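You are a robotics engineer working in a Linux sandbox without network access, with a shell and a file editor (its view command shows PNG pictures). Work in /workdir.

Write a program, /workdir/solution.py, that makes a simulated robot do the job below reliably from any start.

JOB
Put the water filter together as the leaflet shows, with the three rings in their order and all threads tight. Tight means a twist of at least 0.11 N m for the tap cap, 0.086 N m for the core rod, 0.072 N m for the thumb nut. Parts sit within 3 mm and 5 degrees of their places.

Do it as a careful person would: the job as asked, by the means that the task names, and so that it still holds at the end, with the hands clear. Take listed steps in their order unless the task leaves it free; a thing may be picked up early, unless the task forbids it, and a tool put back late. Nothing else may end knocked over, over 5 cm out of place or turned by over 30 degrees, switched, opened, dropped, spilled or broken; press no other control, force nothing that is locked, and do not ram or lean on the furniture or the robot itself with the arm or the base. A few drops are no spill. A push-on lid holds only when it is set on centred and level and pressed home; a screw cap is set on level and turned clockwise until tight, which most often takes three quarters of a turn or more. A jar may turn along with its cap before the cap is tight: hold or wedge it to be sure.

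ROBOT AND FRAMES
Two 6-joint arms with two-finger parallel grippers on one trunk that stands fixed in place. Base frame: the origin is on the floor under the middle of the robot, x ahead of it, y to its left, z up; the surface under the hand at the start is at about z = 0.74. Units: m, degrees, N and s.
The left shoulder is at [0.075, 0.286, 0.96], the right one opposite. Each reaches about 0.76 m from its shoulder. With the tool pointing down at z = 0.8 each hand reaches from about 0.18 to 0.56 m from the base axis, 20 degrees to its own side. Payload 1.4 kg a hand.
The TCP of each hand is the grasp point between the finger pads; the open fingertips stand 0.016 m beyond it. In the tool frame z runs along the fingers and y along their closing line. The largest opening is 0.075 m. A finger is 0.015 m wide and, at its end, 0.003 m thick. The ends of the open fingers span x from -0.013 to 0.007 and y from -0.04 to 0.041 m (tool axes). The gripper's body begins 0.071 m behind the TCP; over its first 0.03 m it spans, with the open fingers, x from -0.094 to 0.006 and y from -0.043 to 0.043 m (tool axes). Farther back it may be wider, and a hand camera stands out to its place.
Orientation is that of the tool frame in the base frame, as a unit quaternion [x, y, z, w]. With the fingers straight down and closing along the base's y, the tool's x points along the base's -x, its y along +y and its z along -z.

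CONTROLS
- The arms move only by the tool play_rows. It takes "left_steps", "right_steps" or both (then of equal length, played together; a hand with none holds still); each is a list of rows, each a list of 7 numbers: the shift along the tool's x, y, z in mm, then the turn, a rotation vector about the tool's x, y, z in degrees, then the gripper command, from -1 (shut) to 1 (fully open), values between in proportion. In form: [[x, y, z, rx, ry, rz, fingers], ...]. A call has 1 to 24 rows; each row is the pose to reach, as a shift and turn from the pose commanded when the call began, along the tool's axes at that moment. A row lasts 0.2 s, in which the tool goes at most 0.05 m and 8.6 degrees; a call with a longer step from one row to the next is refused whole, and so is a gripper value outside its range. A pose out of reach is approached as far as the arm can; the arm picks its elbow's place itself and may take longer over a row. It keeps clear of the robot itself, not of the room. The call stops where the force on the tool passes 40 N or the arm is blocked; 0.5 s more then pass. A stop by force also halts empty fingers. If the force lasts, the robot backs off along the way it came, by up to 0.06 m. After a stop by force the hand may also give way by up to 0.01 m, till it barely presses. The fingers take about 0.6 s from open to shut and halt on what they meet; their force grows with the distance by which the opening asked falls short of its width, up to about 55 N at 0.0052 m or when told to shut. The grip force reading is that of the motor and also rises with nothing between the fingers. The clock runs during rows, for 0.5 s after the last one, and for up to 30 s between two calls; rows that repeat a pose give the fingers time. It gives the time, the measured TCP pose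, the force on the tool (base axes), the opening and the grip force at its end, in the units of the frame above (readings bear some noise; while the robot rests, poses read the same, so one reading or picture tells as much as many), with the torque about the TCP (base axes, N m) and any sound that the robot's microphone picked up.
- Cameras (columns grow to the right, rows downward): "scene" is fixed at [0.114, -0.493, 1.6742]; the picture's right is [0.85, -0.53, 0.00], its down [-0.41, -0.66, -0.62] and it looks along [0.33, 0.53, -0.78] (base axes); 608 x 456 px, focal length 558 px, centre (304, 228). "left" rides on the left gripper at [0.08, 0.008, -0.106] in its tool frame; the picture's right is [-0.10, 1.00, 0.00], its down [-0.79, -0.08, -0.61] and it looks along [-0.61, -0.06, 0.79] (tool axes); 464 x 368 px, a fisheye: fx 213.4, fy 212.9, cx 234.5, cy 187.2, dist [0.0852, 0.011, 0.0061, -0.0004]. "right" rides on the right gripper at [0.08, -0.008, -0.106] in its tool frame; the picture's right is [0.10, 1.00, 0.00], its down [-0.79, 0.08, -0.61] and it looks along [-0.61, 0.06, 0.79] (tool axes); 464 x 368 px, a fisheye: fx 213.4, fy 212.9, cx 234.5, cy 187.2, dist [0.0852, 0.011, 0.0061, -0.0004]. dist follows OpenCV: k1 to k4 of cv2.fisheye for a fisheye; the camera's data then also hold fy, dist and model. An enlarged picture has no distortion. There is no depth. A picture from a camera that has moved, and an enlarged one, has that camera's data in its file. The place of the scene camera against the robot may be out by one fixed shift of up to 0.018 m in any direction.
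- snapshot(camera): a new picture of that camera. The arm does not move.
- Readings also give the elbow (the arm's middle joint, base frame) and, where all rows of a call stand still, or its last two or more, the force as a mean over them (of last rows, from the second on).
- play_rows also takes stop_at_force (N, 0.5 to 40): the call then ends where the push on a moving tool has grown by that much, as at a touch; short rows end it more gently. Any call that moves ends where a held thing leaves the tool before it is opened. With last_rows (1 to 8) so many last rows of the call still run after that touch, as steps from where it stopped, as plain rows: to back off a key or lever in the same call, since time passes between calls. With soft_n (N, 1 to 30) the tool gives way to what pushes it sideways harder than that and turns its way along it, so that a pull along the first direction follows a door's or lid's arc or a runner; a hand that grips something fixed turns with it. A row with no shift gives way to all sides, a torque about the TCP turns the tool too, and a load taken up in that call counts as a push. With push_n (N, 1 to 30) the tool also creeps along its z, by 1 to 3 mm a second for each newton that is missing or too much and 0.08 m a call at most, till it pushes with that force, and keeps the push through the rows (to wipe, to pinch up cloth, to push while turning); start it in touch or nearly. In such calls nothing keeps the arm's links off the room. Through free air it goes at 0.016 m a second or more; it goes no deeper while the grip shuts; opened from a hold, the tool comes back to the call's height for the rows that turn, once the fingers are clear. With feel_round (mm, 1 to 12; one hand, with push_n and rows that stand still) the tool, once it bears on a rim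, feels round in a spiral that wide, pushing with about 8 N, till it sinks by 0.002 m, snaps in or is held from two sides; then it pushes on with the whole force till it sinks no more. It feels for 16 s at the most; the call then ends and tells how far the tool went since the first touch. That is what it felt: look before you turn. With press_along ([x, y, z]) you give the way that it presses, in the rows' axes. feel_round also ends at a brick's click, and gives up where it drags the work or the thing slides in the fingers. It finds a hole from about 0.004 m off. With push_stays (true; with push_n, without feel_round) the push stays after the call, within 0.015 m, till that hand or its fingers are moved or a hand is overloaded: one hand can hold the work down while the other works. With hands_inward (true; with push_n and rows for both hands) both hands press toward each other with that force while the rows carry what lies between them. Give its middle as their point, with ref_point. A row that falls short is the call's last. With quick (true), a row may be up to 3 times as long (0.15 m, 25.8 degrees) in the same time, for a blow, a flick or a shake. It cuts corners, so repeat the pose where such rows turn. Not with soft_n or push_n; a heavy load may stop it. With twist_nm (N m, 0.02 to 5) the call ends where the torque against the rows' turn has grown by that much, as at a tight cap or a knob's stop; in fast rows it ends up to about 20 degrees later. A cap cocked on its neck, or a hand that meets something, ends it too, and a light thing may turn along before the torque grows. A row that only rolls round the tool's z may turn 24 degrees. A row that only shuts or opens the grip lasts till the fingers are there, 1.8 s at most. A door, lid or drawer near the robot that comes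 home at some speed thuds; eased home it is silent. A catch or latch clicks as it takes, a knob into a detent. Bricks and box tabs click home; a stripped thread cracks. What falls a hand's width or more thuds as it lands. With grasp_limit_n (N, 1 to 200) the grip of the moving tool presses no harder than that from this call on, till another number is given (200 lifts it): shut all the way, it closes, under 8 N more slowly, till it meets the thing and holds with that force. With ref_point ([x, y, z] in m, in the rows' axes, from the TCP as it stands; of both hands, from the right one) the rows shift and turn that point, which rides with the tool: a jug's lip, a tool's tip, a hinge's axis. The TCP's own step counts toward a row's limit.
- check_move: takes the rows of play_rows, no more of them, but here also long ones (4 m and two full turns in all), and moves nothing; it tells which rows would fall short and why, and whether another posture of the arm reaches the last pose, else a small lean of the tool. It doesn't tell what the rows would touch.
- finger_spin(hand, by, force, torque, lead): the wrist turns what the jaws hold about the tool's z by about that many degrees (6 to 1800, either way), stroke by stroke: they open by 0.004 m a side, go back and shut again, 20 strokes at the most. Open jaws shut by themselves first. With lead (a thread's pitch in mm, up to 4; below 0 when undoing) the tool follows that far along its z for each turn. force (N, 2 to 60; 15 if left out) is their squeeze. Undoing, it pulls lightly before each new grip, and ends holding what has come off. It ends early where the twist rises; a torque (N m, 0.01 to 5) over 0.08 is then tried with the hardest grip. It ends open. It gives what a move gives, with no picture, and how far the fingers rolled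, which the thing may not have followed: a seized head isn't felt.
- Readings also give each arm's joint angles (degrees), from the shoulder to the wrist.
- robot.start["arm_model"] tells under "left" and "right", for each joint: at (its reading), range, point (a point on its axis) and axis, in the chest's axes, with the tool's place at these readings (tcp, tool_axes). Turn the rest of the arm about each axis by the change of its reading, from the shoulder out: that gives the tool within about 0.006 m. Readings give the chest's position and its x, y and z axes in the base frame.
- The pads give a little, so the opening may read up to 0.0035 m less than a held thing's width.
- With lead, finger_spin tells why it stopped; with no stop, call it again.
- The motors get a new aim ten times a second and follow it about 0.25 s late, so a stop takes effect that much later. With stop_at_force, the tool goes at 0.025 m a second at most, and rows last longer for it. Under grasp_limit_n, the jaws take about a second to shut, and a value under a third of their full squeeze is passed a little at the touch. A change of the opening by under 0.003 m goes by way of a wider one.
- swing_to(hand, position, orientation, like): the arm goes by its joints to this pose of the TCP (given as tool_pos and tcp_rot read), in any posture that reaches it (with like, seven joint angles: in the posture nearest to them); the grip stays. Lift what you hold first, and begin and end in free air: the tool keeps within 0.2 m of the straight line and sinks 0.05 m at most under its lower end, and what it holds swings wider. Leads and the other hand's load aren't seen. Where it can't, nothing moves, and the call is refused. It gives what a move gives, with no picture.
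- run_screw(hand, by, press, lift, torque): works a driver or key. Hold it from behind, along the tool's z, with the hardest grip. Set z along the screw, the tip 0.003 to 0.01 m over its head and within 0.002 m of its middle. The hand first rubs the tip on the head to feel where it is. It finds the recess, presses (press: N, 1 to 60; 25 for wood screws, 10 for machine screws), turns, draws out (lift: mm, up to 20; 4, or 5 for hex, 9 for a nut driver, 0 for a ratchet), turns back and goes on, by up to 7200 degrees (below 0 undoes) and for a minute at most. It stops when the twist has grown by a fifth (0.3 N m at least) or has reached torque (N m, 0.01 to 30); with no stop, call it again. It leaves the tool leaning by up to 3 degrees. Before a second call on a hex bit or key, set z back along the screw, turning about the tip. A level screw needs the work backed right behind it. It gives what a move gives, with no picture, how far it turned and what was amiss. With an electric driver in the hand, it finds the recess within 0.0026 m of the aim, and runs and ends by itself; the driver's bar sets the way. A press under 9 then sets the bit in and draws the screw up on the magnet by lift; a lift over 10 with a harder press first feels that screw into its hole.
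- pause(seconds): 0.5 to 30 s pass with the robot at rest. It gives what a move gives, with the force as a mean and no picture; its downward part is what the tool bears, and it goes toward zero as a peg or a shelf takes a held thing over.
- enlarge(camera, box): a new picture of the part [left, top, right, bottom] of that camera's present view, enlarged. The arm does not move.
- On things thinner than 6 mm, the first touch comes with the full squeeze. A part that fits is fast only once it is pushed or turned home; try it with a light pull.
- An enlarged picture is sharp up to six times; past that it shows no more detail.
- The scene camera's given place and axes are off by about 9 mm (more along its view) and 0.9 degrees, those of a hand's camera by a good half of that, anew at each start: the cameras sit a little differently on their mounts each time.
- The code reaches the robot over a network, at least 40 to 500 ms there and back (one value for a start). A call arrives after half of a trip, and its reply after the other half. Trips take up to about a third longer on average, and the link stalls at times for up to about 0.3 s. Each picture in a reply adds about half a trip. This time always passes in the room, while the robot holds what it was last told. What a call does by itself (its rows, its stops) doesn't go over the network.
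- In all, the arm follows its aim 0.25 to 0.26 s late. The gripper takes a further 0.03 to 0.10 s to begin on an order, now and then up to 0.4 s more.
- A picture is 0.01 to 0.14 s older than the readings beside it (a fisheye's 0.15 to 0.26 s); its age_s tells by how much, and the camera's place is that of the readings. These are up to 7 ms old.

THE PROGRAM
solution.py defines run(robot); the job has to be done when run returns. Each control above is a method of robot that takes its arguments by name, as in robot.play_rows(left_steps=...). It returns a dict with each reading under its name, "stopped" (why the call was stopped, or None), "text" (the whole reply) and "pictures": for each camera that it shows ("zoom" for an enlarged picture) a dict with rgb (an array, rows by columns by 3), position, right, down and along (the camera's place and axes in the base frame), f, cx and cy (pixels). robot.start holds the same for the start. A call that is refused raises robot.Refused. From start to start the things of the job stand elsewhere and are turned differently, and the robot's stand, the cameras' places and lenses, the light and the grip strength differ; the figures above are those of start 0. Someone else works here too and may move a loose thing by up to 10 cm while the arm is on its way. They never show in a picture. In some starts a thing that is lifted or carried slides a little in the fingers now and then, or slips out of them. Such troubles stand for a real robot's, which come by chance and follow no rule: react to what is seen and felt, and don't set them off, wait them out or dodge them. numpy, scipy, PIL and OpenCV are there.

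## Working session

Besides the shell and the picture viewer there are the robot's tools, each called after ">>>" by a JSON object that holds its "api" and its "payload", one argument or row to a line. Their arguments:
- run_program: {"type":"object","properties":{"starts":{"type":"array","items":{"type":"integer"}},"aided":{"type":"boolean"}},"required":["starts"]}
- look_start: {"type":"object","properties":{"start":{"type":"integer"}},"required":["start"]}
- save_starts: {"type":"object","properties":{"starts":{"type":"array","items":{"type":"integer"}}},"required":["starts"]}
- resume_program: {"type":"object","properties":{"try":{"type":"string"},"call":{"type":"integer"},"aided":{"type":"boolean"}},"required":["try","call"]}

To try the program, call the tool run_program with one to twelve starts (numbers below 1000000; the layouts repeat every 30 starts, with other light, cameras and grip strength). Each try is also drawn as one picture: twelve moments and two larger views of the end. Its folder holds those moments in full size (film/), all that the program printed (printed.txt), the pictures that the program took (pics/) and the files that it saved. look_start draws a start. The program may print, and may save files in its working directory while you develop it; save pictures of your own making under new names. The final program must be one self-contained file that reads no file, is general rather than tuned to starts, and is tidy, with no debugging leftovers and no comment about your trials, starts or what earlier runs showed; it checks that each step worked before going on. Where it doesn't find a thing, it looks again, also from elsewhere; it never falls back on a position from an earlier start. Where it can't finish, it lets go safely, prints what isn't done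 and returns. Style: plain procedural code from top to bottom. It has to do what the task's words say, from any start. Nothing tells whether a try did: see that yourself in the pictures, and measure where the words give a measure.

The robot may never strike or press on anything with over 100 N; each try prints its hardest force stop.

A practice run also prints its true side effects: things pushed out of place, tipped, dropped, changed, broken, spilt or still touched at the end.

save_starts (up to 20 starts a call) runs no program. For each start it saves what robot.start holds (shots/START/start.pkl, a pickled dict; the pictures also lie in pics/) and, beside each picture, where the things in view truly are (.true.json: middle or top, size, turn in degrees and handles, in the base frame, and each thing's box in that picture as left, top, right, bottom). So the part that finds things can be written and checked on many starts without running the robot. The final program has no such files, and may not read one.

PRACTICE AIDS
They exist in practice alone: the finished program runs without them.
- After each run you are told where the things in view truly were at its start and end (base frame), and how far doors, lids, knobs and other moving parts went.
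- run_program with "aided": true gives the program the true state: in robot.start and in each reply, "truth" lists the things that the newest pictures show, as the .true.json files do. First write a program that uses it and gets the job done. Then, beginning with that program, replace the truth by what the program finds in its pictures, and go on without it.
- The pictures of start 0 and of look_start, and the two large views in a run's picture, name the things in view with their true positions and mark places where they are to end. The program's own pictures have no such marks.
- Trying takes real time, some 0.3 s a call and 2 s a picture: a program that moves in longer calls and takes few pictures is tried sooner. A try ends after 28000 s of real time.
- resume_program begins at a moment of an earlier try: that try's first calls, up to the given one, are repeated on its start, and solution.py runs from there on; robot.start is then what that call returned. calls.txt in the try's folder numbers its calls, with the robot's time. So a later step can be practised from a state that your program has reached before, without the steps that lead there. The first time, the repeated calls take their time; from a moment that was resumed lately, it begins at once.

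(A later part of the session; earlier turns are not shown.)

```bash
cd /workdir && cat prog/10_head* prog/20_geometry*
```

```text
"""Put the water filter together.

Lengths are in mm and angles in degrees; a pose is a 4 x 4 matrix. Every part is round, so it is found by laying
the edges of its half section over the hand cameras' pictures. The same sightings calibrate the two arms.
"""
import cv2
import numpy as np
from scipy.spatial.transform import Rotation

X, Y, Z = np.eye(3)
HANDS = ("left", "right")
TABLE = 740.0

# Half sections as (radius, height) above the part's underside.
RING = [(8.7, 0.5), (22, 0.5), (22, 18.5), (21, 20), (9.6, 20), (8.7, 18.5), (8.7, 0.5)]
SECTION = {
    "tank": [(0, 0), (72, 0), (70, 35), (66, 39), (8, 39), (8, 129), (4, 129), (4, 165.4), (3, 167), (0, 167)],
    "tank wall": [(65, 39), (65, 135), (62.5, 135)],
    "tap": [(0, 22), (4.8, 22), (10.5, 39), (10.5, 70), (7.5, 70), (6.5, 68.5), (6.5, 45), (0, 45)],
    "plunger": [(0, 0), (3.7, 0), (6, 3.1), (6, 34.7), (5.2, 36), (0, 36)],
    "cap": [(0, 0), (16.13, 0), (15.72, 25.35), (0, 27)],
    "deck": [(4.5, 0), (60, 0), (61, 6), (69.5, 6), (69.5, 18), (67.1, 18), (66, 10), (14, 10), (14, 20.4),
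             (13, 22), (4.5, 22), (4.5, 0)],
    "gasket": [(14.6, 0), (28, 0), (28, 9), (14.6, 9), (14.6, 0)],
    "rod": [(0, 0), (8, 0), (8, 62.2), (7, 63.1), (3.9, 63.1), (3.7, 84.6), (3.05, 86), (0, 86)],
    "red ring": RING, "yellow ring": RING, "black ring": RING,
    "sleeve": [(22.8, 1.5), (28, 0), (28, 65), (23.7, 65), (22.8, 63.5), (22.8, 1.5)],
    "plate": [(5.4, 0), (28, 0), (28, 9), (5.4, 9), (5.4, 0)],
    "nut": [(0, 0), (15, 0), (15, 17.8), (0, 20)],
    "upper tank": [(62, 0), (64.5, 0), (65, 12), (62, 12), (62, 0)],
    "upper wall": [(65, 12), (65, 118), (62.6, 118)],
    "lid": [(0, 0), (60, 0), (61, 6), (67, 6), (67, 10), (11, 15), (13, 35), (11, 37), (0, 37)],
}
CLEAR = ("tank wall", "upper wall")
# Parts that are spotted by their upright sides, as darker or lighter than what lies beside them.
SLIM = {"plunger": -1, "rod": 1}
TAP = np.array([107.7, 0, 0])
PIECES = {"tank": [("tank wall", 0 * X), ("tap", TAP)], "upper tank": [("upper wall", 0 * X)]}

# In the leaflet's order. rims: circles (radius, height) by which the part is spotted; tips: height of the
# fingertips on it; width: what they close on; seat: height of its underside in the finished filter; meets: the
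# heights of its underside at which it has to find its way over or into something.
PART = {
    "tank": dict(colour="blue", rims=[(70, 35), (65, 135)], tips=110, width=16, seat=0, meets=[]),
    "plunger": dict(colour="black", rims=[(6, 5), (6, 18), (6, 32)], tips=26, width=12, seat=46, meets=[70]),
    "cap": dict(colour="blue", rims=[(16, 1), (16, 25)], tips=15, width=32, seat=64, meets=[82, 70], force=30),
    "deck": dict(colour="blue", rims=[(69.5, 18)], tips=13.5, width=28, seat=129, meets=[167]),
    "gasket": dict(colour="orange", rims=[(28, 9)], tips=3, width=56, seat=139, meets=[167, 151]),
    "rod": dict(colour="white", rims=[(8, 42), (8, 58), (3.5, 85)], tips=44, width=16, seat=151, meets=[167], force=45),
    "red ring": dict(colour="red", rims=[(22, 19)], tips=6, width=44, seat=148, meets=[237, 214]),
    "yellow ring": dict(colour="yellow", rims=[(22, 19)], tips=6, width=44, seat=168, meets=[237, 214]),
    "black ring": dict(colour="black", rims=[(22, 19)], tips=6, width=44, seat=188, meets=[237, 214]),
    "sleeve": dict(colour="white", rims=[(28, 65)], tips=46, width=56, seat=148, meets=[237, 208]),
    "plate": dict(colour="blue", rims=[(28, 9)], tips=3, width=56, seat=213, meets=[237]),
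    "nut": dict(colour="white", rims=[(15, 18)], tips=7, width=30, seat=222, meets=[237], force=28),
    "upper tank": dict(colour=None, rims=[(64, 12), (64, 118)], tips=100, width=2.5, seat=139, meets=[245, 147], force=45),
    "lid": dict(colour="blue", rims=[(67, 10)], tips=20, width=25, seat=251, meets=[257]),
}

# The threads: the twist that is tight (N m), the pitch, and the turn from the first touch to the stop.
THREAD = {"cap": (0.11, 2.0, 720), "rod": (0.086, 1.25, 2160), "nut": (0.072, 1.25, 2160)}

# Ranges of hue, saturation and value.
COLOUR = {
    "blue": [(203, 232), (0.33, 1), (0.1, 1)], "red": [(-5, 12), (0.42, 1), (0.2, 1)],
    "orange": [(11, 21), (0.55, 1), (0.25, 1)], "yellow": [(39, 58), (0.48, 1), (0.25, 1)],
    "black": [(0, 360), (0, 0.4), (0, 0.42)], "white": [(0, 360), (0, 0.2), (0.45, 1)],
    "wood": [(20, 42), (0.24, 0.56), (0.2, 1)], None: [(0, 360), (0, 1), (0, 1)],
}

# Where the right hand looks at the table from: x, y, height, yaw and pitch. It rests at the last one.
VIEWPOINTS = [(330, -120, 270, 50, 5), (480, -170, 270, 0, 25), (330, -230, 250, -30, 0),
              (510, -420, 240, 25, 22), (270, -420, 270, 30, 5)]

# Joint limits, the lag that friction leaves in each joint, and the play between each motor and its link.
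LOWEST = np.array([-140, -85, 20, -87, -87, -117])
HIGHEST = np.array([140, 117, 172, 87, 87, 117])
LAG = np.array([0.28, 0.55, 0.5, 0.35, 0.33, 0.3])
PLAY = np.array([0.15, 0.05, 0.04, 0.05, 0.08, 0.07])
# Stiffness of the joints, from N m a radian to N mm a square degree.
STIFFNESS = np.array([80, 80, 80, 40, 10, 10]) * 1000 * np.radians(1) ** 2
# The upper front edge (x, z) of the platform that the arms stand on, and the radius and top of an arm's post.
PLATFORM = np.array([162, 855])
POST = np.array([76, 45])

# The middle of the fingers' ends, and a finger's outline from its front root round the tip to its back (tool frame).
TIP = np.array([1.0, 0, 16])
FINGER = np.array([[13, 22, -60], [9, 6.3, -16.7], [6.9, 1.7, 13.6], [4.7, 0, 16], [-8.5, 0, 14.8], [-45, 0.9, -33]])
WIDE_OPEN = 75.0

# The stretch of table within the arms' reach, as its two corners.
FIELD = np.array([[150, -720], [800, 720]])

# The sides from which a part may be taken, and how far the fingers may lean outward.
YAWS = np.arange(-180, 180, 10)
PITCHES = np.array([-15, -5, 5, 13, 21, 28, 35, 41, 46])
TANK_WEIGHT = 5.5

# What is known while the job runs.
job, arms, things = {}, {}, {}


# ---------------------------------------------------------------- geometry

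def unit(v):
    return v / (np.linalg.norm(v, axis=-1, keepdims=True) + 1e-12)


def pose(R=np.eye(3), p=0 * X):
    T = np.zeros(np.broadcast_shapes(np.shape(R)[:-2], np.shape(p)[:-1]) + (4, 4))
    T[..., :3, :3], T[..., :3, 3], T[..., 3, 3] = R, p, 1
    return T


def shift(p):
    return pose(p=p)


def turn(v):
    """The turn by a rotation vector, or by each of many."""
    R = Rotation.from_rotvec(np.radians(np.reshape(v, (-1, 3)))).as_matrix()
    return pose(R.reshape(np.shape(v) + (3,)))


def about(axis, angle):
    return turn(np.multiply.outer(angle, axis))


def turn_of(T):
    v = Rotation.from_matrix(T[..., :3, :3].reshape(-1, 3, 3)).as_rotvec()
    return np.degrees(v).reshape(T.shape[:-2] + (3,))


def place(T):
    return T[..., :3, 3].copy()


def inverse(T):
    return np.linalg.inv(T)


def apply(T, points):
    return points @ T[:3, :3].T + T[:3, 3]


def heading(v):
    return np.degrees(np.arctan2(v[..., 1], v[..., 0]))


def lean(T):
    return np.degrees(np.arccos(np.clip(T[2, 2], -1, 1)))


def pitch_of(T):
    """How far a tool's fingers lean away from its camera."""
    return np.degrees(np.arcsin(-T[2, 0]))


def on_table(T):
    return shift([*place(T)[:2], TABLE]) @ about(Z, heading(T[:3, 0]))


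def links(q):
    """Poses of the elbow, the wrist and the tool in the arm's own frame."""
    q = np.moveaxis(q, -1, 0)
    elbow = about(Z, q[0]) @ shift(20 * X) @ about(Y, q[1]) @ shift(264 * Z)
    wrist = elbow @ about(Y, q[2] - 90) @ shift([245, 0, 60])
    hand = wrist @ about(Y, q[3]) @ shift(74 * X) @ about(Z, q[4]) @ about(X, q[5])
    return elbow, wrist, hand @ shift([166.3, 0, -44]) @ about(Y, 90)


def solve_arm(T):
    """Joint angles for a tool pose in the arm's own frame; out of reach they lie beyond the limits."""
    w = place(T @ shift([-44, 0, -166.3]))
    swing = heading(w)
    T = about(Z, -swing) @ T @ about(Y, -90)
    pitch = np.arctan2(-T[..., 2, 0], T[..., 0, 0])
    side = np.degrees(np.arcsin(np.clip(T[..., 1, 0], -1, 1)))
    rest = about(Z, -side) @ about(Y, -np.degrees(pitch)) @ T
    out, up = np.hypot(w[..., 0], w[..., 1]) - 20 - 74 * np.cos(pitch), w[..., 2] + 74 * np.sin(pitch)
    upper, fore = 264, np.hypot(245, 60)
    bend = np.arccos(np.clip((out ** 2 + up ** 2 - upper ** 2 - fore ** 2) / (2 * upper * fore), -1, 1))
    shoulder = np.degrees(np.arctan2(out, up) - np.arctan2(fore * np.sin(bend), upper + fore * np.cos(bend)))
    elbow = np.degrees(bend + np.arctan2(60, 245))
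    roll = np.degrees(np.arctan2(rest[..., 2, 1], rest[..., 1, 1]))
    return np.stack([swing, shoulder, elbow, np.degrees(pitch) - shoulder - elbow + 90, side, roll], -1)


def joint_room(q):
    return np.minimum(q - LOWEST, HIGHEST - q).min(-1)


def arm_base(hand, error):
    """An arm's error is the shift and turn of its base, six joint offsets and the turn of its camera."""
    return arms[hand]["base"] @ shift(error[..., :3]) @ turn(error[..., 3:6])


def tool_at(hand, q=None, error=None):
    """Where the tool truly is at these joint angles (by default the present ones)."""
    q = arms[hand]["links"] if q is None else q
    error = arms[hand]["error"] if error is None else error
    return arm_base(hand, error) @ links(q + error[..., 6:12])[2]


def camera_at(hand, q=None, error=None):
    error = arms[hand]["error"] if error is None else error
    return tool_at(hand, q, error) @ shift(TIP) @ turn(error[..., 12:]) @ shift(-TIP) @ arms[hand]["mount"]


def joints_for(hand, T):
    error = arms[hand]["error"]
    return solve_arm(inverse(arm_base(hand, error)) @ T) - error[6:12]
```

```bash
cd /workdir && cat prog/30_vision* prog/40_find*
```

```text
# ---------------------------------------------------------------- pictures and models

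def as_view(picture):
    axes = Rotation.from_matrix(np.array([picture["right"], picture["down"], picture["along"]]).T).as_matrix()
    return {"rgb": np.ascontiguousarray(picture["rgb"]), "pose": pose(axes, 1000 * np.array(picture["position"])),
            "f": np.array([picture["f"], picture.get("fy", picture["f"])]),
            "c": np.array([picture["cx"], picture["cy"]]) - 0.5,
            "dist": picture["dist"] if picture.get("model") == "fisheye" else None,
            "mask": np.zeros(picture["rgb"].shape[:2], np.uint8)}


def project(view, points):
    v = (points - view["pose"][:3, 3]) @ view["pose"][:3, :3]
    if view["dist"] is None:
        return v[..., :2] / np.maximum(v[..., 2:], 1) * view["f"] + view["c"]
    side = np.hypot(v[..., 0], v[..., 1]) + 1e-9
    angle = np.arctan2(side, v[..., 2])
    bent = np.where(angle < 1.5, angle * np.polyval([*view["dist"][::-1], 1], angle ** 2), 3)
    return v[..., :2] * (bent / side)[..., None] * view["f"] + view["c"]


def sample(image, uv):
    flat = np.asarray(uv, np.float32).reshape(len(uv), -1, 2)
    out = cv2.remap(image, flat, None, cv2.INTER_LINEAR, borderMode=cv2.BORDER_REPLICATE)
    return out.reshape(uv.shape[:-1] + image.shape[2:])


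def shown(view, uv):
    """Which pixels lie in the picture and are not behind the hand."""
    inside = np.all((uv > 3) & (uv < np.array(view["mask"].shape[::-1]) - 4), axis=-1)
    return inside & (sample(view["mask"], uv) == 0)


def model_of(name):
    """A model is a list of round pieces with their offsets, or else an array of edge points and their tangents."""
    model = [(name, 0 * X)] + PIECES.get(name, [])
    for part in job["fitted"] if name == "tank" else ():
        model += [(piece, at + seat_of(part)) for piece, at in model_of(part)]
    return model


def seat_of(name):
    """Where a part belongs, in the tank's frame."""
    return TAP * (name in ("plunger", "cap")) + PART[name]["seat"] * Z


def corners(model, count=8):
    around = about(Z, np.arange(count) * 360 / count)[:, :3, 0]
    return np.vstack([at + r * around + z * Z for name, at in model for r, z in SECTION[name]])


def extent(model):
    """Middle and radius of a ball around the model."""
    points = model[0] if isinstance(model, np.ndarray) else corners(model)
    middle = (points.min(0) + points.max(0)) / 2
    return middle, np.linalg.norm(points - middle, axis=1).max()


def hidden(model, points, eye):
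    """Which points the model's opaque pieces hide from the eye, all in the model's frame."""
    out = np.zeros(len(points), bool)
    rays = unit(eye - points)
    for name, at in model:
        s = np.array(SECTION[name], float)
        off = np.cross(points - at - s[:, 1].max() / 2 * Z, rays)
        near = ~out & (np.linalg.norm(off, axis=1) < np.hypot(s[:, 0].max(), s[:, 1].max() / 2))
        if name in CLEAR or not near.any():
            continue
        r0, z0, dr, dz = s[:-1, 0], s[:-1, 1], np.diff(s[:, 0]), np.diff(s[:, 1])
        x, d, flat = points[near] - at, rays[near], dz == 0
        xx, xd, dd = ((a[:, :2] * b[:, :2]).sum(1)[:, None] for a, b in ((x, x), (x, d), (d, d)))
        with np.errstate(all="ignore"):
            t = (z0[flat] - x[:, 2:]) / d[:, 2:]
            along = (np.sqrt(xx + 2 * t * xd + t * t * dd) - r0[flat]) / dr[flat]
            hit = ((t > 0.15) & (along > 0) & (along < 1)).any(1)
            k = dr[~flat] / dz[~flat]
            r = r0[~flat] + k * (x[:, 2:] - z0[~flat])
            a, b, c = dd - (k * d[:, 2:]) ** 2, xd - r * k * d[:, 2:], xx - r * r
            root = np.sqrt(b * b - a * c)
            for t in ((-b - root) / a, (-b + root) / a):
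                along = (x[:, 2:] + t * d[:, 2:] - z0[~flat]) / dz[~flat]
                hit |= ((t > 0.15) & (along >= 0) & (along <= 1)).any(1)
        out[near] = hit
    return out


def covered(view, points, covers):
    """Which points lie behind other things, given as (model, pose)."""
    out = np.zeros(len(points), bool)
    for model, T in covers:
        out |= hidden(model, apply(inverse(T), points), apply(inverse(T), place(view["pose"])))
    return out


def outline(model, eye, angle):
    """Points and tangents of the edges that the eye sees, that many radians apart."""
    if isinstance(model, np.ndarray):
        return model
    points, tangents = [], []
    for name, at in model:
        s, e = SECTION[name], eye - at
        step = angle * np.linalg.norm(e - s[-2][1] * Z)
        for r, z in dict.fromkeys(s):
            if r > 0:
                a = np.linspace(0, 2 * np.pi, max(8, int(2 * np.pi * r / step)), endpoint=False)
                points.append(np.c_[r * np.cos(a), r * np.sin(a), 0 * a + z] + at)
                tangents.append(np.c_[-np.sin(a), np.cos(a), 0 * a])
        for (r0, z0), (r1, z1) in zip(s, s[1:]):
            graze = (r0 + (r1 - r0) * (e[2] - z0) / max(z1 - z0, 1e-6)) / (np.hypot(e[0], e[1]) + 1e-9)
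            for side in (-1, 1) if z1 - z0 > step and abs(graze) < 1 else ():
                a = np.arctan2(e[1], e[0]) + side * np.arccos(graze)
                low, high = (np.array([r * np.cos(a), r * np.sin(a), z]) for r, z in ((r0, z0), (r1, z1)))
                n = max(1, int(np.linalg.norm(np.cross(high - low, unit(e - low))) / step))
                points.append(np.linspace(low, high, 2 * n + 1)[1::2] + at)
                tangents.append(np.tile(unit(high - low), (n, 1)))
    points, tangents = np.vstack(points), np.vstack(tangents)
    seen = ~hidden(model, points, eye)
    return points[seen], tangents[seen]


def model_edges(view, model, T, covers=(), spacing=5.0):
    """The model's visible edge points, with their pixels and their normals in the picture."""
    points, tangents = outline(model, apply(inverse(T), place(view["pose"])), spacing / view["f"][0])
    uv = project(view, apply(T, points))
    normals = unit(project(view, apply(T, points + 0.05 * tangents)) - uv)[:, ::-1] * [1, -1]
    keep = shown(view, uv) & ~covered(view, apply(T, points), covers) if len(uv) else []
    return points[keep], uv[keep], normals[keep]


def edges_near(view, uv, normals, reach):
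    """Offsets and strengths of the picture's edges along each normal."""
    if "soft" not in view:
        view["soft"] = cv2.GaussianBlur(view["rgb"].astype(np.float32), (0, 0), 0.8)
    offsets = np.arange(-reach - 2, reach + 3.0)
    line = uv[:, None] + offsets[:, None] * normals[:, None]
    side = (normals[:, ::-1] * [1, -1])[:, None]
    colour = sum(sample(view["soft"], line + k * side) for k in (-1.5, 0, 1.5)) / 3
    slope = np.linalg.norm(colour[:, 2:] - colour[:, :-2], axis=2) / 2
    a, b, c = slope[:, :-2], slope[:, 1:-1], slope[:, 2:]
    peak = (b > a) & (b >= c) & (b > 1.5) & (b > 0.3 * cv2.dilate(slope, np.ones((1, 9)))[:, 1:-1])
    where = offsets[2:-2] + np.where(peak, 0.5 * (a - c) / np.minimum(a - 2 * b + c, -1e-6), 0)
    return where, np.where(peak, b * b / (b * b + 36), 0)


def fit(views, model, T, loose, widths=(5, 3, 2, 1.2, 0.8), covers=()):
    """The pose at which the model's edges lie on those of the pictures, the share that do, and its covariance.

    loose tells how well the pose was known: in mm, in degrees of lean and in degrees about the model's axis."""
    start, axis = T, np.outer(T[:3, 2], T[:3, 2])
    known = np.eye(6) / loose[0] ** 2
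    known[3:, 3:] = (np.eye(3) - axis) / loose[1] ** 2 + axis / loose[2] ** 2
    for width in widths:
        found = []
        for view in views:
            points, uv, normals = model_edges(view, model, T, covers, 6 if view["dist"] is None else 2.5)
            if len(points) > 5:
                found.append((view, points, uv, normals, *edges_near(view, uv, normals, int(3 * width + 2))))
        if not found:
            return T, 0.0, inverse(known)
        for _ in range(3):
            H, b, hits = known.copy(), known @ np.r_[place(start) - place(T), turn_of(start @ inverse(T))], []
            for view, points, uv, normals, where, strength in found:
                world = apply(T, points)
                along = (project(view, world + 0.01 * np.eye(4, 3)[:, None]) * normals).sum(2)
                slope = 100 * (along[:3] - along[3]).T
                J = np.c_[slope, np.radians(np.cross(world - place(T), slope))]
                miss = where - (along[3] - (uv * normals).sum(1))[:, None]
                like = strength * np.exp(-0.5 * (miss / width) ** 2)
                total = like.sum(1)
                weight = total / (total + 0.25) / (width + 0.5) ** 2
                H += J.T @ (J * weight[:, None])
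                b += J.T @ (weight * (like * miss).sum(1) / (total + 1e-9))
                hits.append(like.max(1))
            step = np.linalg.solve(H, b)
            T = pose((turn(step[3:]) @ T)[:3, :3], place(T) + step[:3])
    return T, np.concatenate(hits).mean(), inverse(H)


def edge_field(rgb, valid):
    """Edge strength and direction as two images, such that edges along a given line give a positive sum."""
    soft = cv2.GaussianBlur(rgb.astype(np.float32), (0, 0), 0.8)
    gx, gy = (cv2.Sobel(soft, cv2.CV_32F, a, 1 - a) / 8 for a in (1, 0))
    xx, yy, xy = (np.einsum("ijk,ijk->ij", a, b) for a, b in ((gx, gx), (gy, gy), (gx, gy)))
    gain = valid / (xx + yy + 30 + 0.5 * cv2.dilate(xx + yy, np.ones((3, 3))))
    return [cv2.GaussianBlur((g * gain).astype(np.float32), (0, 0), 1.0) for g in (xx - yy, 2 * xy)]


def edge_match(field, uv, normals):
    """For each pixel, how well edges at these offsets from it and with these normals agree with the field."""
    half, score = int(np.abs(uv).max()) + 1, 0
    for image, share in zip(field, (normals[:, 0] ** 2 - normals[:, 1] ** 2, 2 * normals[:, 0] * normals[:, 1])):
        stamp = np.zeros((2 * half + 1, 2 * half + 1), np.float32)
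        np.add.at(stamp, tuple(np.rint(uv + half).astype(int).T[::-1]), share / len(uv))
        score = score + cv2.filter2D(image, -1, stamp, borderType=cv2.BORDER_CONSTANT)
    return score


def search(view, model, T, reach, depths=(0,), covers=()):
    """The pose, within reach across the line of sight, at which the model's outline matches best."""
    middle, radius = extent(model)
    eye, half = place(view["pose"]), 1.15 * radius + reach
    sight = apply(T, middle) - eye
    far, size = np.linalg.norm(sight), int(min(300, 90 * half / radius))
    across = unit(np.cross(view["pose"][:3, 1], sight))
    f, c = size / 2 / half * far, size // 2
    aimed = {"pose": pose(np.c_[across, np.cross(sight / far, across), sight / far], eye), "f": np.array([f, f]),
             "c": c, "dist": None, "mask": np.zeros((size, size), np.uint8)}
    u, v = np.meshgrid((np.arange(size) - c) / f, (np.arange(size) - c) / f)
    uv = project(view, apply(aimed["pose"], far * np.dstack([u, v, np.ones_like(u)])))
    smooth = cv2.GaussianBlur(view["rgb"], (0, 0), max(0.3, 0.4 * view["f"][0] / f))
    field, best = edge_field(sample(smooth, uv), shown(view, uv)), (0, T)
    for depth in depths:
        moved = shift(depth * sight / far) @ T
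        _, uv, normals = model_edges(aimed, model, moved, covers, 1.5)
        if len(uv):
            score = edge_match(field, uv - c, normals) * (np.hypot(u, v) * far <= reach)
            k = score.argmax()
            if score.flat[k] > best[0]:
                best = score.flat[k], shift(aimed["pose"][:3, :2] @ [u.flat[k], v.flat[k]] * (far + depth)) @ moved
    return best[1]


# ---------------------------------------------------------------- finding things

def likeness(rgb, ranges):
    hsv = cv2.cvtColor(rgb.astype(np.float32) / 255, cv2.COLOR_RGB2HSV)
    out = 1
    for k, ((low, high), soft) in enumerate(zip(ranges, (5, 0.1, 0.12))):
        off = np.abs((hsv[..., k] - (low + high) / 2 + 180) % 360 - 180) - (high - low) / 2
        out = out * np.clip(1 - off / soft, 0, 1)
    return out


def colour_share(view, name, T, covers=()):
    """How much of the part's visible surface has its colour, and how many square pixels of it are in view."""
    s, around = np.array(SECTION[name], float), about(Z, np.arange(0, 360, 15))[:, :3, 0]
    points, areas = [], []
    for (r0, z0), (r1, z1) in zip(s, s[1:]):
        for r, z in np.linspace((r0, z0), (r1, z1), 7)[1::2]:
            points.append(r * around + z * Z)
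            areas.append(((z1 - z0) * around - (r1 - r0) * Z) * r * np.radians(15) / 3)
    points, eye = np.vstack(points), apply(inverse(T), place(view["pose"]))
    size = (np.vstack(areas) * unit(eye - points)).sum(1) * view["f"][0] ** 2 / ((eye - points) ** 2).sum(1)
    uv = project(view, apply(T, points))
    size = np.maximum(size, 0) * shown(view, uv) * ~covered(view, apply(T, points), [(model_of(name), T), *covers])
    like = likeness(sample(view["rgb"], uv[None]), COLOUR[PART[name]["colour"]])[0]
    return like @ size / (size.sum() + 1e-9), size.sum()


def table_grid(cell):
    x, y = np.meshgrid(*(np.arange(low, high, cell, np.float32) for low, high in FIELD.T))
    return np.dstack([x, y, 0 * x + TABLE + 2])


def rim_match(view, grid, name, r, z):
    """For each cell of the grid, how well the picture shows this rim of the part standing there, and if it could."""
    cell, uv = grid[0, 1, 0] - grid[0, 0, 0], project(view, grid + z * Z)
    rgb, valid = sample(view["rgb"], uv), shown(view, uv)
    field = edge_field(rgb, valid)
    if name in SLIM:
        n = unit(np.cross(grid - place(view["pose"]), Z))[..., :2]
        upright = np.maximum(field[0] * (n[..., 0] ** 2 - n[..., 1] ** 2) + 2 * field[1] * n[..., 0] * n[..., 1], 0)
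        cells, blue = (grid - grid[0, 0])[..., :2] / cell, cv2.blur(rgb[..., 2] * np.float32(SLIM[name]), (3, 3))
        beside = np.maximum(*(sample(blue, cells + side * n * (r + 5) / cell) for side in (-1, 1)))
        edges = np.sqrt(np.multiply(*(sample(upright, cells + side * n * r / cell) for side in (-1, 1))))
        edges *= np.clip((blue - beside + 5) / 25, 0, 1)
    else:
        ring = about(Z, np.arange(0, 360, 3))[:, :2, 0]
        edges = edge_match(field, ring * r / cell, ring)
    tint = likeness(rgb, COLOUR[PART[name]["colour"]]) if z < 70 else 1
    away = np.hypot(*np.mgrid[-int(r / cell):int(r / cell) + 1, -int(r / cell):int(r / cell) + 1]) * cell
    band = ((away < r - 1) & (away > r - 7)).astype(np.float32)
    return np.maximum(edges * cv2.filter2D((tint * valid).astype(np.float32), -1, band / band.sum()), 0), valid


def spots(views, name, count):
    """The places on the table where the part's rims and colour show best in all the pictures together."""
    rims = PART[name]["rims"]
    grid = table_grid(max(2.0, rims[0][0] ** 0.5 / 2))
    total, seen = np.zeros((2,) + grid.shape[:2])
    for view in views:
        coarse = grid[::8, ::8]
        rows, columns = np.nonzero(shown(view, project(view, coarse))
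                                   & (np.linalg.norm(coarse - place(view["pose"]), axis=2) < 600))
        if len(rows) > 8:
            cut = np.s_[8 * rows.min():8 * rows.max() + 8, 8 * columns.min():8 * columns.max() + 8]
            scores, valid = zip(*(rim_match(view, grid[cut], name, r, z) for r, z in rims))
            weight = np.all(valid, 0) * (400 / np.linalg.norm(grid[cut] - place(view["pose"]), axis=2)) ** 2
            total[cut] += weight * np.prod(np.add(scores, 0.01), 0) ** (0.5 / len(rims))
            seen[cut] += weight
    score, found = total / (seen + 0.5), []
    for _ in range(count):
        best = grid.reshape(-1, 3)[score.argmax()]
        found.append(shift(best))
        score[np.linalg.norm(grid - best, axis=2) < rims[0][0] + 10] = 0
    return found


def tap_way(views, T):
    """The tank's pose, turned so that its tap lies where the pictures show it."""
    angles, score = np.arange(0, 360, 2), 0
    points, tangents = outline([("tap", TAP)], TAP + 1000 * Z, 0.003)
    for view in views:
        poses = shift(place(T)) @ about(Z, angles)
        uv, ahead = (project(view, np.array([apply(P, p) for P in poses])) for p in (points, points + tangents))
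        t = unit(ahead - uv)
        straight, slanted = (sample(f, uv) for f in edge_field(view["rgb"], view["mask"] == 0))
        edges = straight * (t[..., 1] ** 2 - t[..., 0] ** 2) - 2 * slanted * t[..., 0] * t[..., 1]
        pipe = project(view, np.array([apply(P, np.linspace(75 * X, TAP, 8) + 55 * Z) for P in poses]))
        white = likeness(sample(view["rgb"], pipe), COLOUR["white"]).mean(1)
        score = score + (edges * shown(view, uv)).mean(1) * white
    return shift(place(T)) @ about(Z, angles[np.argmax(score)])


def candidates(views, name, loose, count):
    """Poses at which the part may stand, the likeliest first, each with how well it fits."""
    found = []
    for T in spots(views, name, count):
        T, score, _ = fit(views, model_of(name), tap_way(views, T) if name == "tank" else T, loose, (1.5, 1, 0.7))
        share, size = np.array([colour_share(view, name, T) for view in views]).T
        found.append((score * (share @ size) / (size.sum() + 5), T))
        if found[-1][0] > 0.45:
            break
    return sorted(found, key=lambda c: -c[0])


def note_sighting(view, name, T, cov):
    """Keep a sighting of a part that stands on the table, for the calibration."""
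    thing = things.setdefault(name, {"pose": T, "state": "loose"})
    if thing.get("mark") is None:
        thing["mark"] = len(job["marks"])
        job["marks"].append(np.r_[place(T)[:2], TABLE if name == "tank" else TABLE + 2])
        job["levels"].append((job["marks"][-1][2], 0.3 if name == "tank" else 2.0))
    sight = place(T) - place(view["pose"])
    cov = cov[:5, :5] + np.diag([2e-6 * sight @ sight] * 3 + [0.2] * 2)
    cov[:3, :3] += 5e-5 * np.outer(sight, sight)
    job["sightings"].append({"hand": view["hand"], "q": view["q"], "mark": thing["mark"],
                             "seen": inverse(view["pose"]) @ T, "weight": inverse(np.linalg.cholesky(cov))})


def calibrate(scales=(4, 3)):
    """Find the arms' errors and the parts' places that agree best with all sightings; stray ones count little."""
    usual = np.r_[0, 0, 0, 0, -1, np.zeros(10)]
    spread = np.r_[12, 6, 5, 0.4, 0.6, 0.2, 0.5, 0.8, 0.8, 2, 2, 3, 0.4, 0.4, 0.3]
    levels = np.array(job["levels"])
    x = np.r_[arms["left"]["error"], arms["right"]["error"], np.ravel(job["marks"])]
    known = np.r_[spread, spread, np.c_[np.full((len(levels), 2), 300), levels[:, 1]].ravel()] ** -2.0
    prior = np.r_[usual, usual, np.c_[np.array(job["marks"])[:, :2], levels[:, 0]].ravel()]
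    for scale in scales:
        H, b = np.diag(known), known * (prior - x)
        for first, hand in zip((0, 15), HANDS):
            own = [s for s in job["sightings"] if s["hand"] == hand]
            if not own:
                continue
            q, mark, seen, weight = (np.array([s[key] for s in own]) for key in ("q", "mark", "seen", "weight"))
            T = camera_at(hand, q, (x[first:first + 15] + 1e-3 * np.eye(16, 15))[:, None]) @ seen
            columns = 30 + 3 * mark[:, None] + np.arange(3)
            miss = np.einsum("nij,knj->nik", weight, np.dstack([place(T) - x[columns], turn_to_upright(T)]))
            J = np.zeros((len(own), 5, len(x)))
            J[..., first:first + 15] = 1e3 * (miss[..., :15] - miss[..., 15:])
            np.put_along_axis(J, columns[:, None].repeat(5, 1), -weight[..., :3], 2)
            trust = (1 + (miss[..., 15] ** 2).sum(1) / scale ** 2)[:, None] ** -0.5
            J = (J * trust[..., None]).reshape(-1, len(x))
            H, b = H + J.T @ J, b - J.T @ (miss[..., 15] * trust).ravel()
        x = x + np.linalg.solve(H, b)
    arms["left"]["error"], arms["right"]["error"], job["marks"] = x[:15], x[15:30], list(x[30:].reshape(-1, 3))
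    for thing in things.values():
        if thing.get("mark") is not None:
            thing["pose"] = shift(job["marks"][thing["mark"]]) @ about(Z, heading(thing["pose"][:3, 0]))


def turn_to_upright(T):
    """How far the pose leans, as turns about x and y."""
    return np.degrees(np.cross(Z, T[..., :3, 2])[..., :2])


def forget_sightings():
    job.update(sightings=[], marks=[], levels=[])
    things.clear()


def others(*names):
    """Models and poses of all things but these and those in a hand."""
    return [(model_of(name), thing["pose"]) for name, thing in things.items()
            if name not in names and (thing["state"] == "loose" or thing["state"] == "lost" and name == "tank")]


def note_all(views):
    """Sight every loose part in each picture, and calibrate the arms by that."""
    for view in views:
        for name, thing in things.items():
            if thing["state"] == "loose" and lean(thing["pose"]) < 10:
                T, score, cov = fit([view], model_of(name), thing["pose"], (15, 5, 3), (2, 1.2, 0.7), others(name))
                share, size = colour_share(view, name, T, others(name))
                if score * share > 0.25 and size > 25:
                    note_sighting(view, name, T, cov)
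    calibrate((10, 5, 3))
    for view in views:
        view["pose"] = camera_at(view["hand"], view["q"])


def assign(views, names, least=0.3):
    """Give each of these parts its best place in the pictures, and no place to two parts."""
    found = [(score, name, T) for name in names for score, T in candidates(views, name, (2, 0.3, 3), 16 if name in SLIM else 5)]
    for score, name, T in sorted(found, key=lambda c: -c[0]):
        taken = any(np.linalg.norm((place(T) - place(thing["pose"]))[:2]) < radius(name) + radius(other) - 5
                    for other, thing in things.items() if thing["state"] == "loose")
        log("   candidate", name, round(score, 2), place(T), "taken" * taken, "had" * (name in things)) if score > 0.2 and not taken else 0  #DEV
        if things.get(name, {}).get("state", "lost") == "lost" and score > least and not taken:
            things[name] = {"pose": shift(place(T)) @ about(Z, heading(T[:3, 0])), "state": "loose"}


def radius(name):
    return max(r for r, _ in SECTION[name])


def map_table(views):
    """Calibrate the arms roughly by the most striking parts, then find all parts and calibrate by them."""
    forget_sightings()
    for name in ("deck", "gasket", "red ring", "yellow ring", "black ring", "plate", "cap", "sleeve", "lid", "tank"):
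        found = [(view, *candidates([view], name, (15, 3, 3), 3)[0]) for view in views]
        found = [(view, T) for view, score, T in found if score > 0.3]
        for view, T in found:
            if sum(np.linalg.norm(place(T) - place(other)) < 70 for _, other in found) > len(found) / 2:
                note_sighting(view, name, *fit([view], model_of(name), T, (15, 5, 3), (0.7,))[::2])
    if len(things) < 4:
        raise RuntimeError("the parts are not in sight")
    calibrate((100, 50, 25, 12, 6, 4, 3))
    for view in views:
        view["pose"] = camera_at(view["hand"], view["q"])
    forget_sightings()
    assign(views, PART)
    note_all(views)


def map_ground(views):
    """For each cell of the table, how far it is from where bare table ends; below zero on a tray or the like."""
    grid, votes, seen = table_grid(4), 0, 0
    for view in views:
        uv = project(view, grid)
        blocked = np.zeros_like(view["mask"])
        for model, T in others():
            fill_hull(blocked, project(view, apply(T, corners(model, 16))))
        weight = shown(view, uv) & (sample(cv2.dilate(blocked, np.ones((5, 5))), uv) == 0)
        weight = weight * (400 / np.linalg.norm(grid - place(view["pose"]), axis=2)) ** 2
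        votes, seen = votes + weight * likeness(sample(view["rgb"], uv), COLOUR["wood"]), seen + weight
    votes, seen = (a + 1e-3 * cv2.GaussianBlur(a, (0, 0), 8) for a in (votes, seen))
    bare = cv2.medianBlur((votes > 0.5 * seen).astype(np.uint8), 5)
    job["ground"] = 4 * (cv2.distanceTransform(bare, cv2.DIST_L2, 5) - cv2.distanceTransform(1 - bare, cv2.DIST_L2, 5))


def ground(points):
    return sample(job["ground"], (points[..., :2] - FIELD[0]) / 4)


def fill_hull(image, uv):
    cv2.fillConvexPoly(image, cv2.convexHull(np.clip(uv, -3000, 3000).astype(np.int32)), 1)


def hand_mask(view, gap):
    """The pixels that the hand's own fingers and body cover."""
    mask, own = np.zeros_like(view["mask"]), dict(view, pose=arms[view["hand"]]["mount"])
    root, knee, end, front, back, far = FINGER
    pads = [[knee, knee * [1, 0, 1], end, front, back, far], [root, root * [1, 0, 1], knee, knee * [1, 0, 1], far, [-94, 0, -62]]]
    solids = [(np.array(pad) + gap / 2 * Y) * [1, side, 1] for pad in pads for side in (-1, 1)]
    solids.append(np.array([[x, y, z] for x in (-94, 8) for y in (-48, 48) for z in (-70, -170)]))
    for solid in solids:
        fill_hull(mask, project(own, (solid[:, None] + solid).reshape(-1, 3) / 2))
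    return cv2.dilate(mask, np.ones((3, 3)), iterations=int(view["f"][0] / 130) + 1)
```

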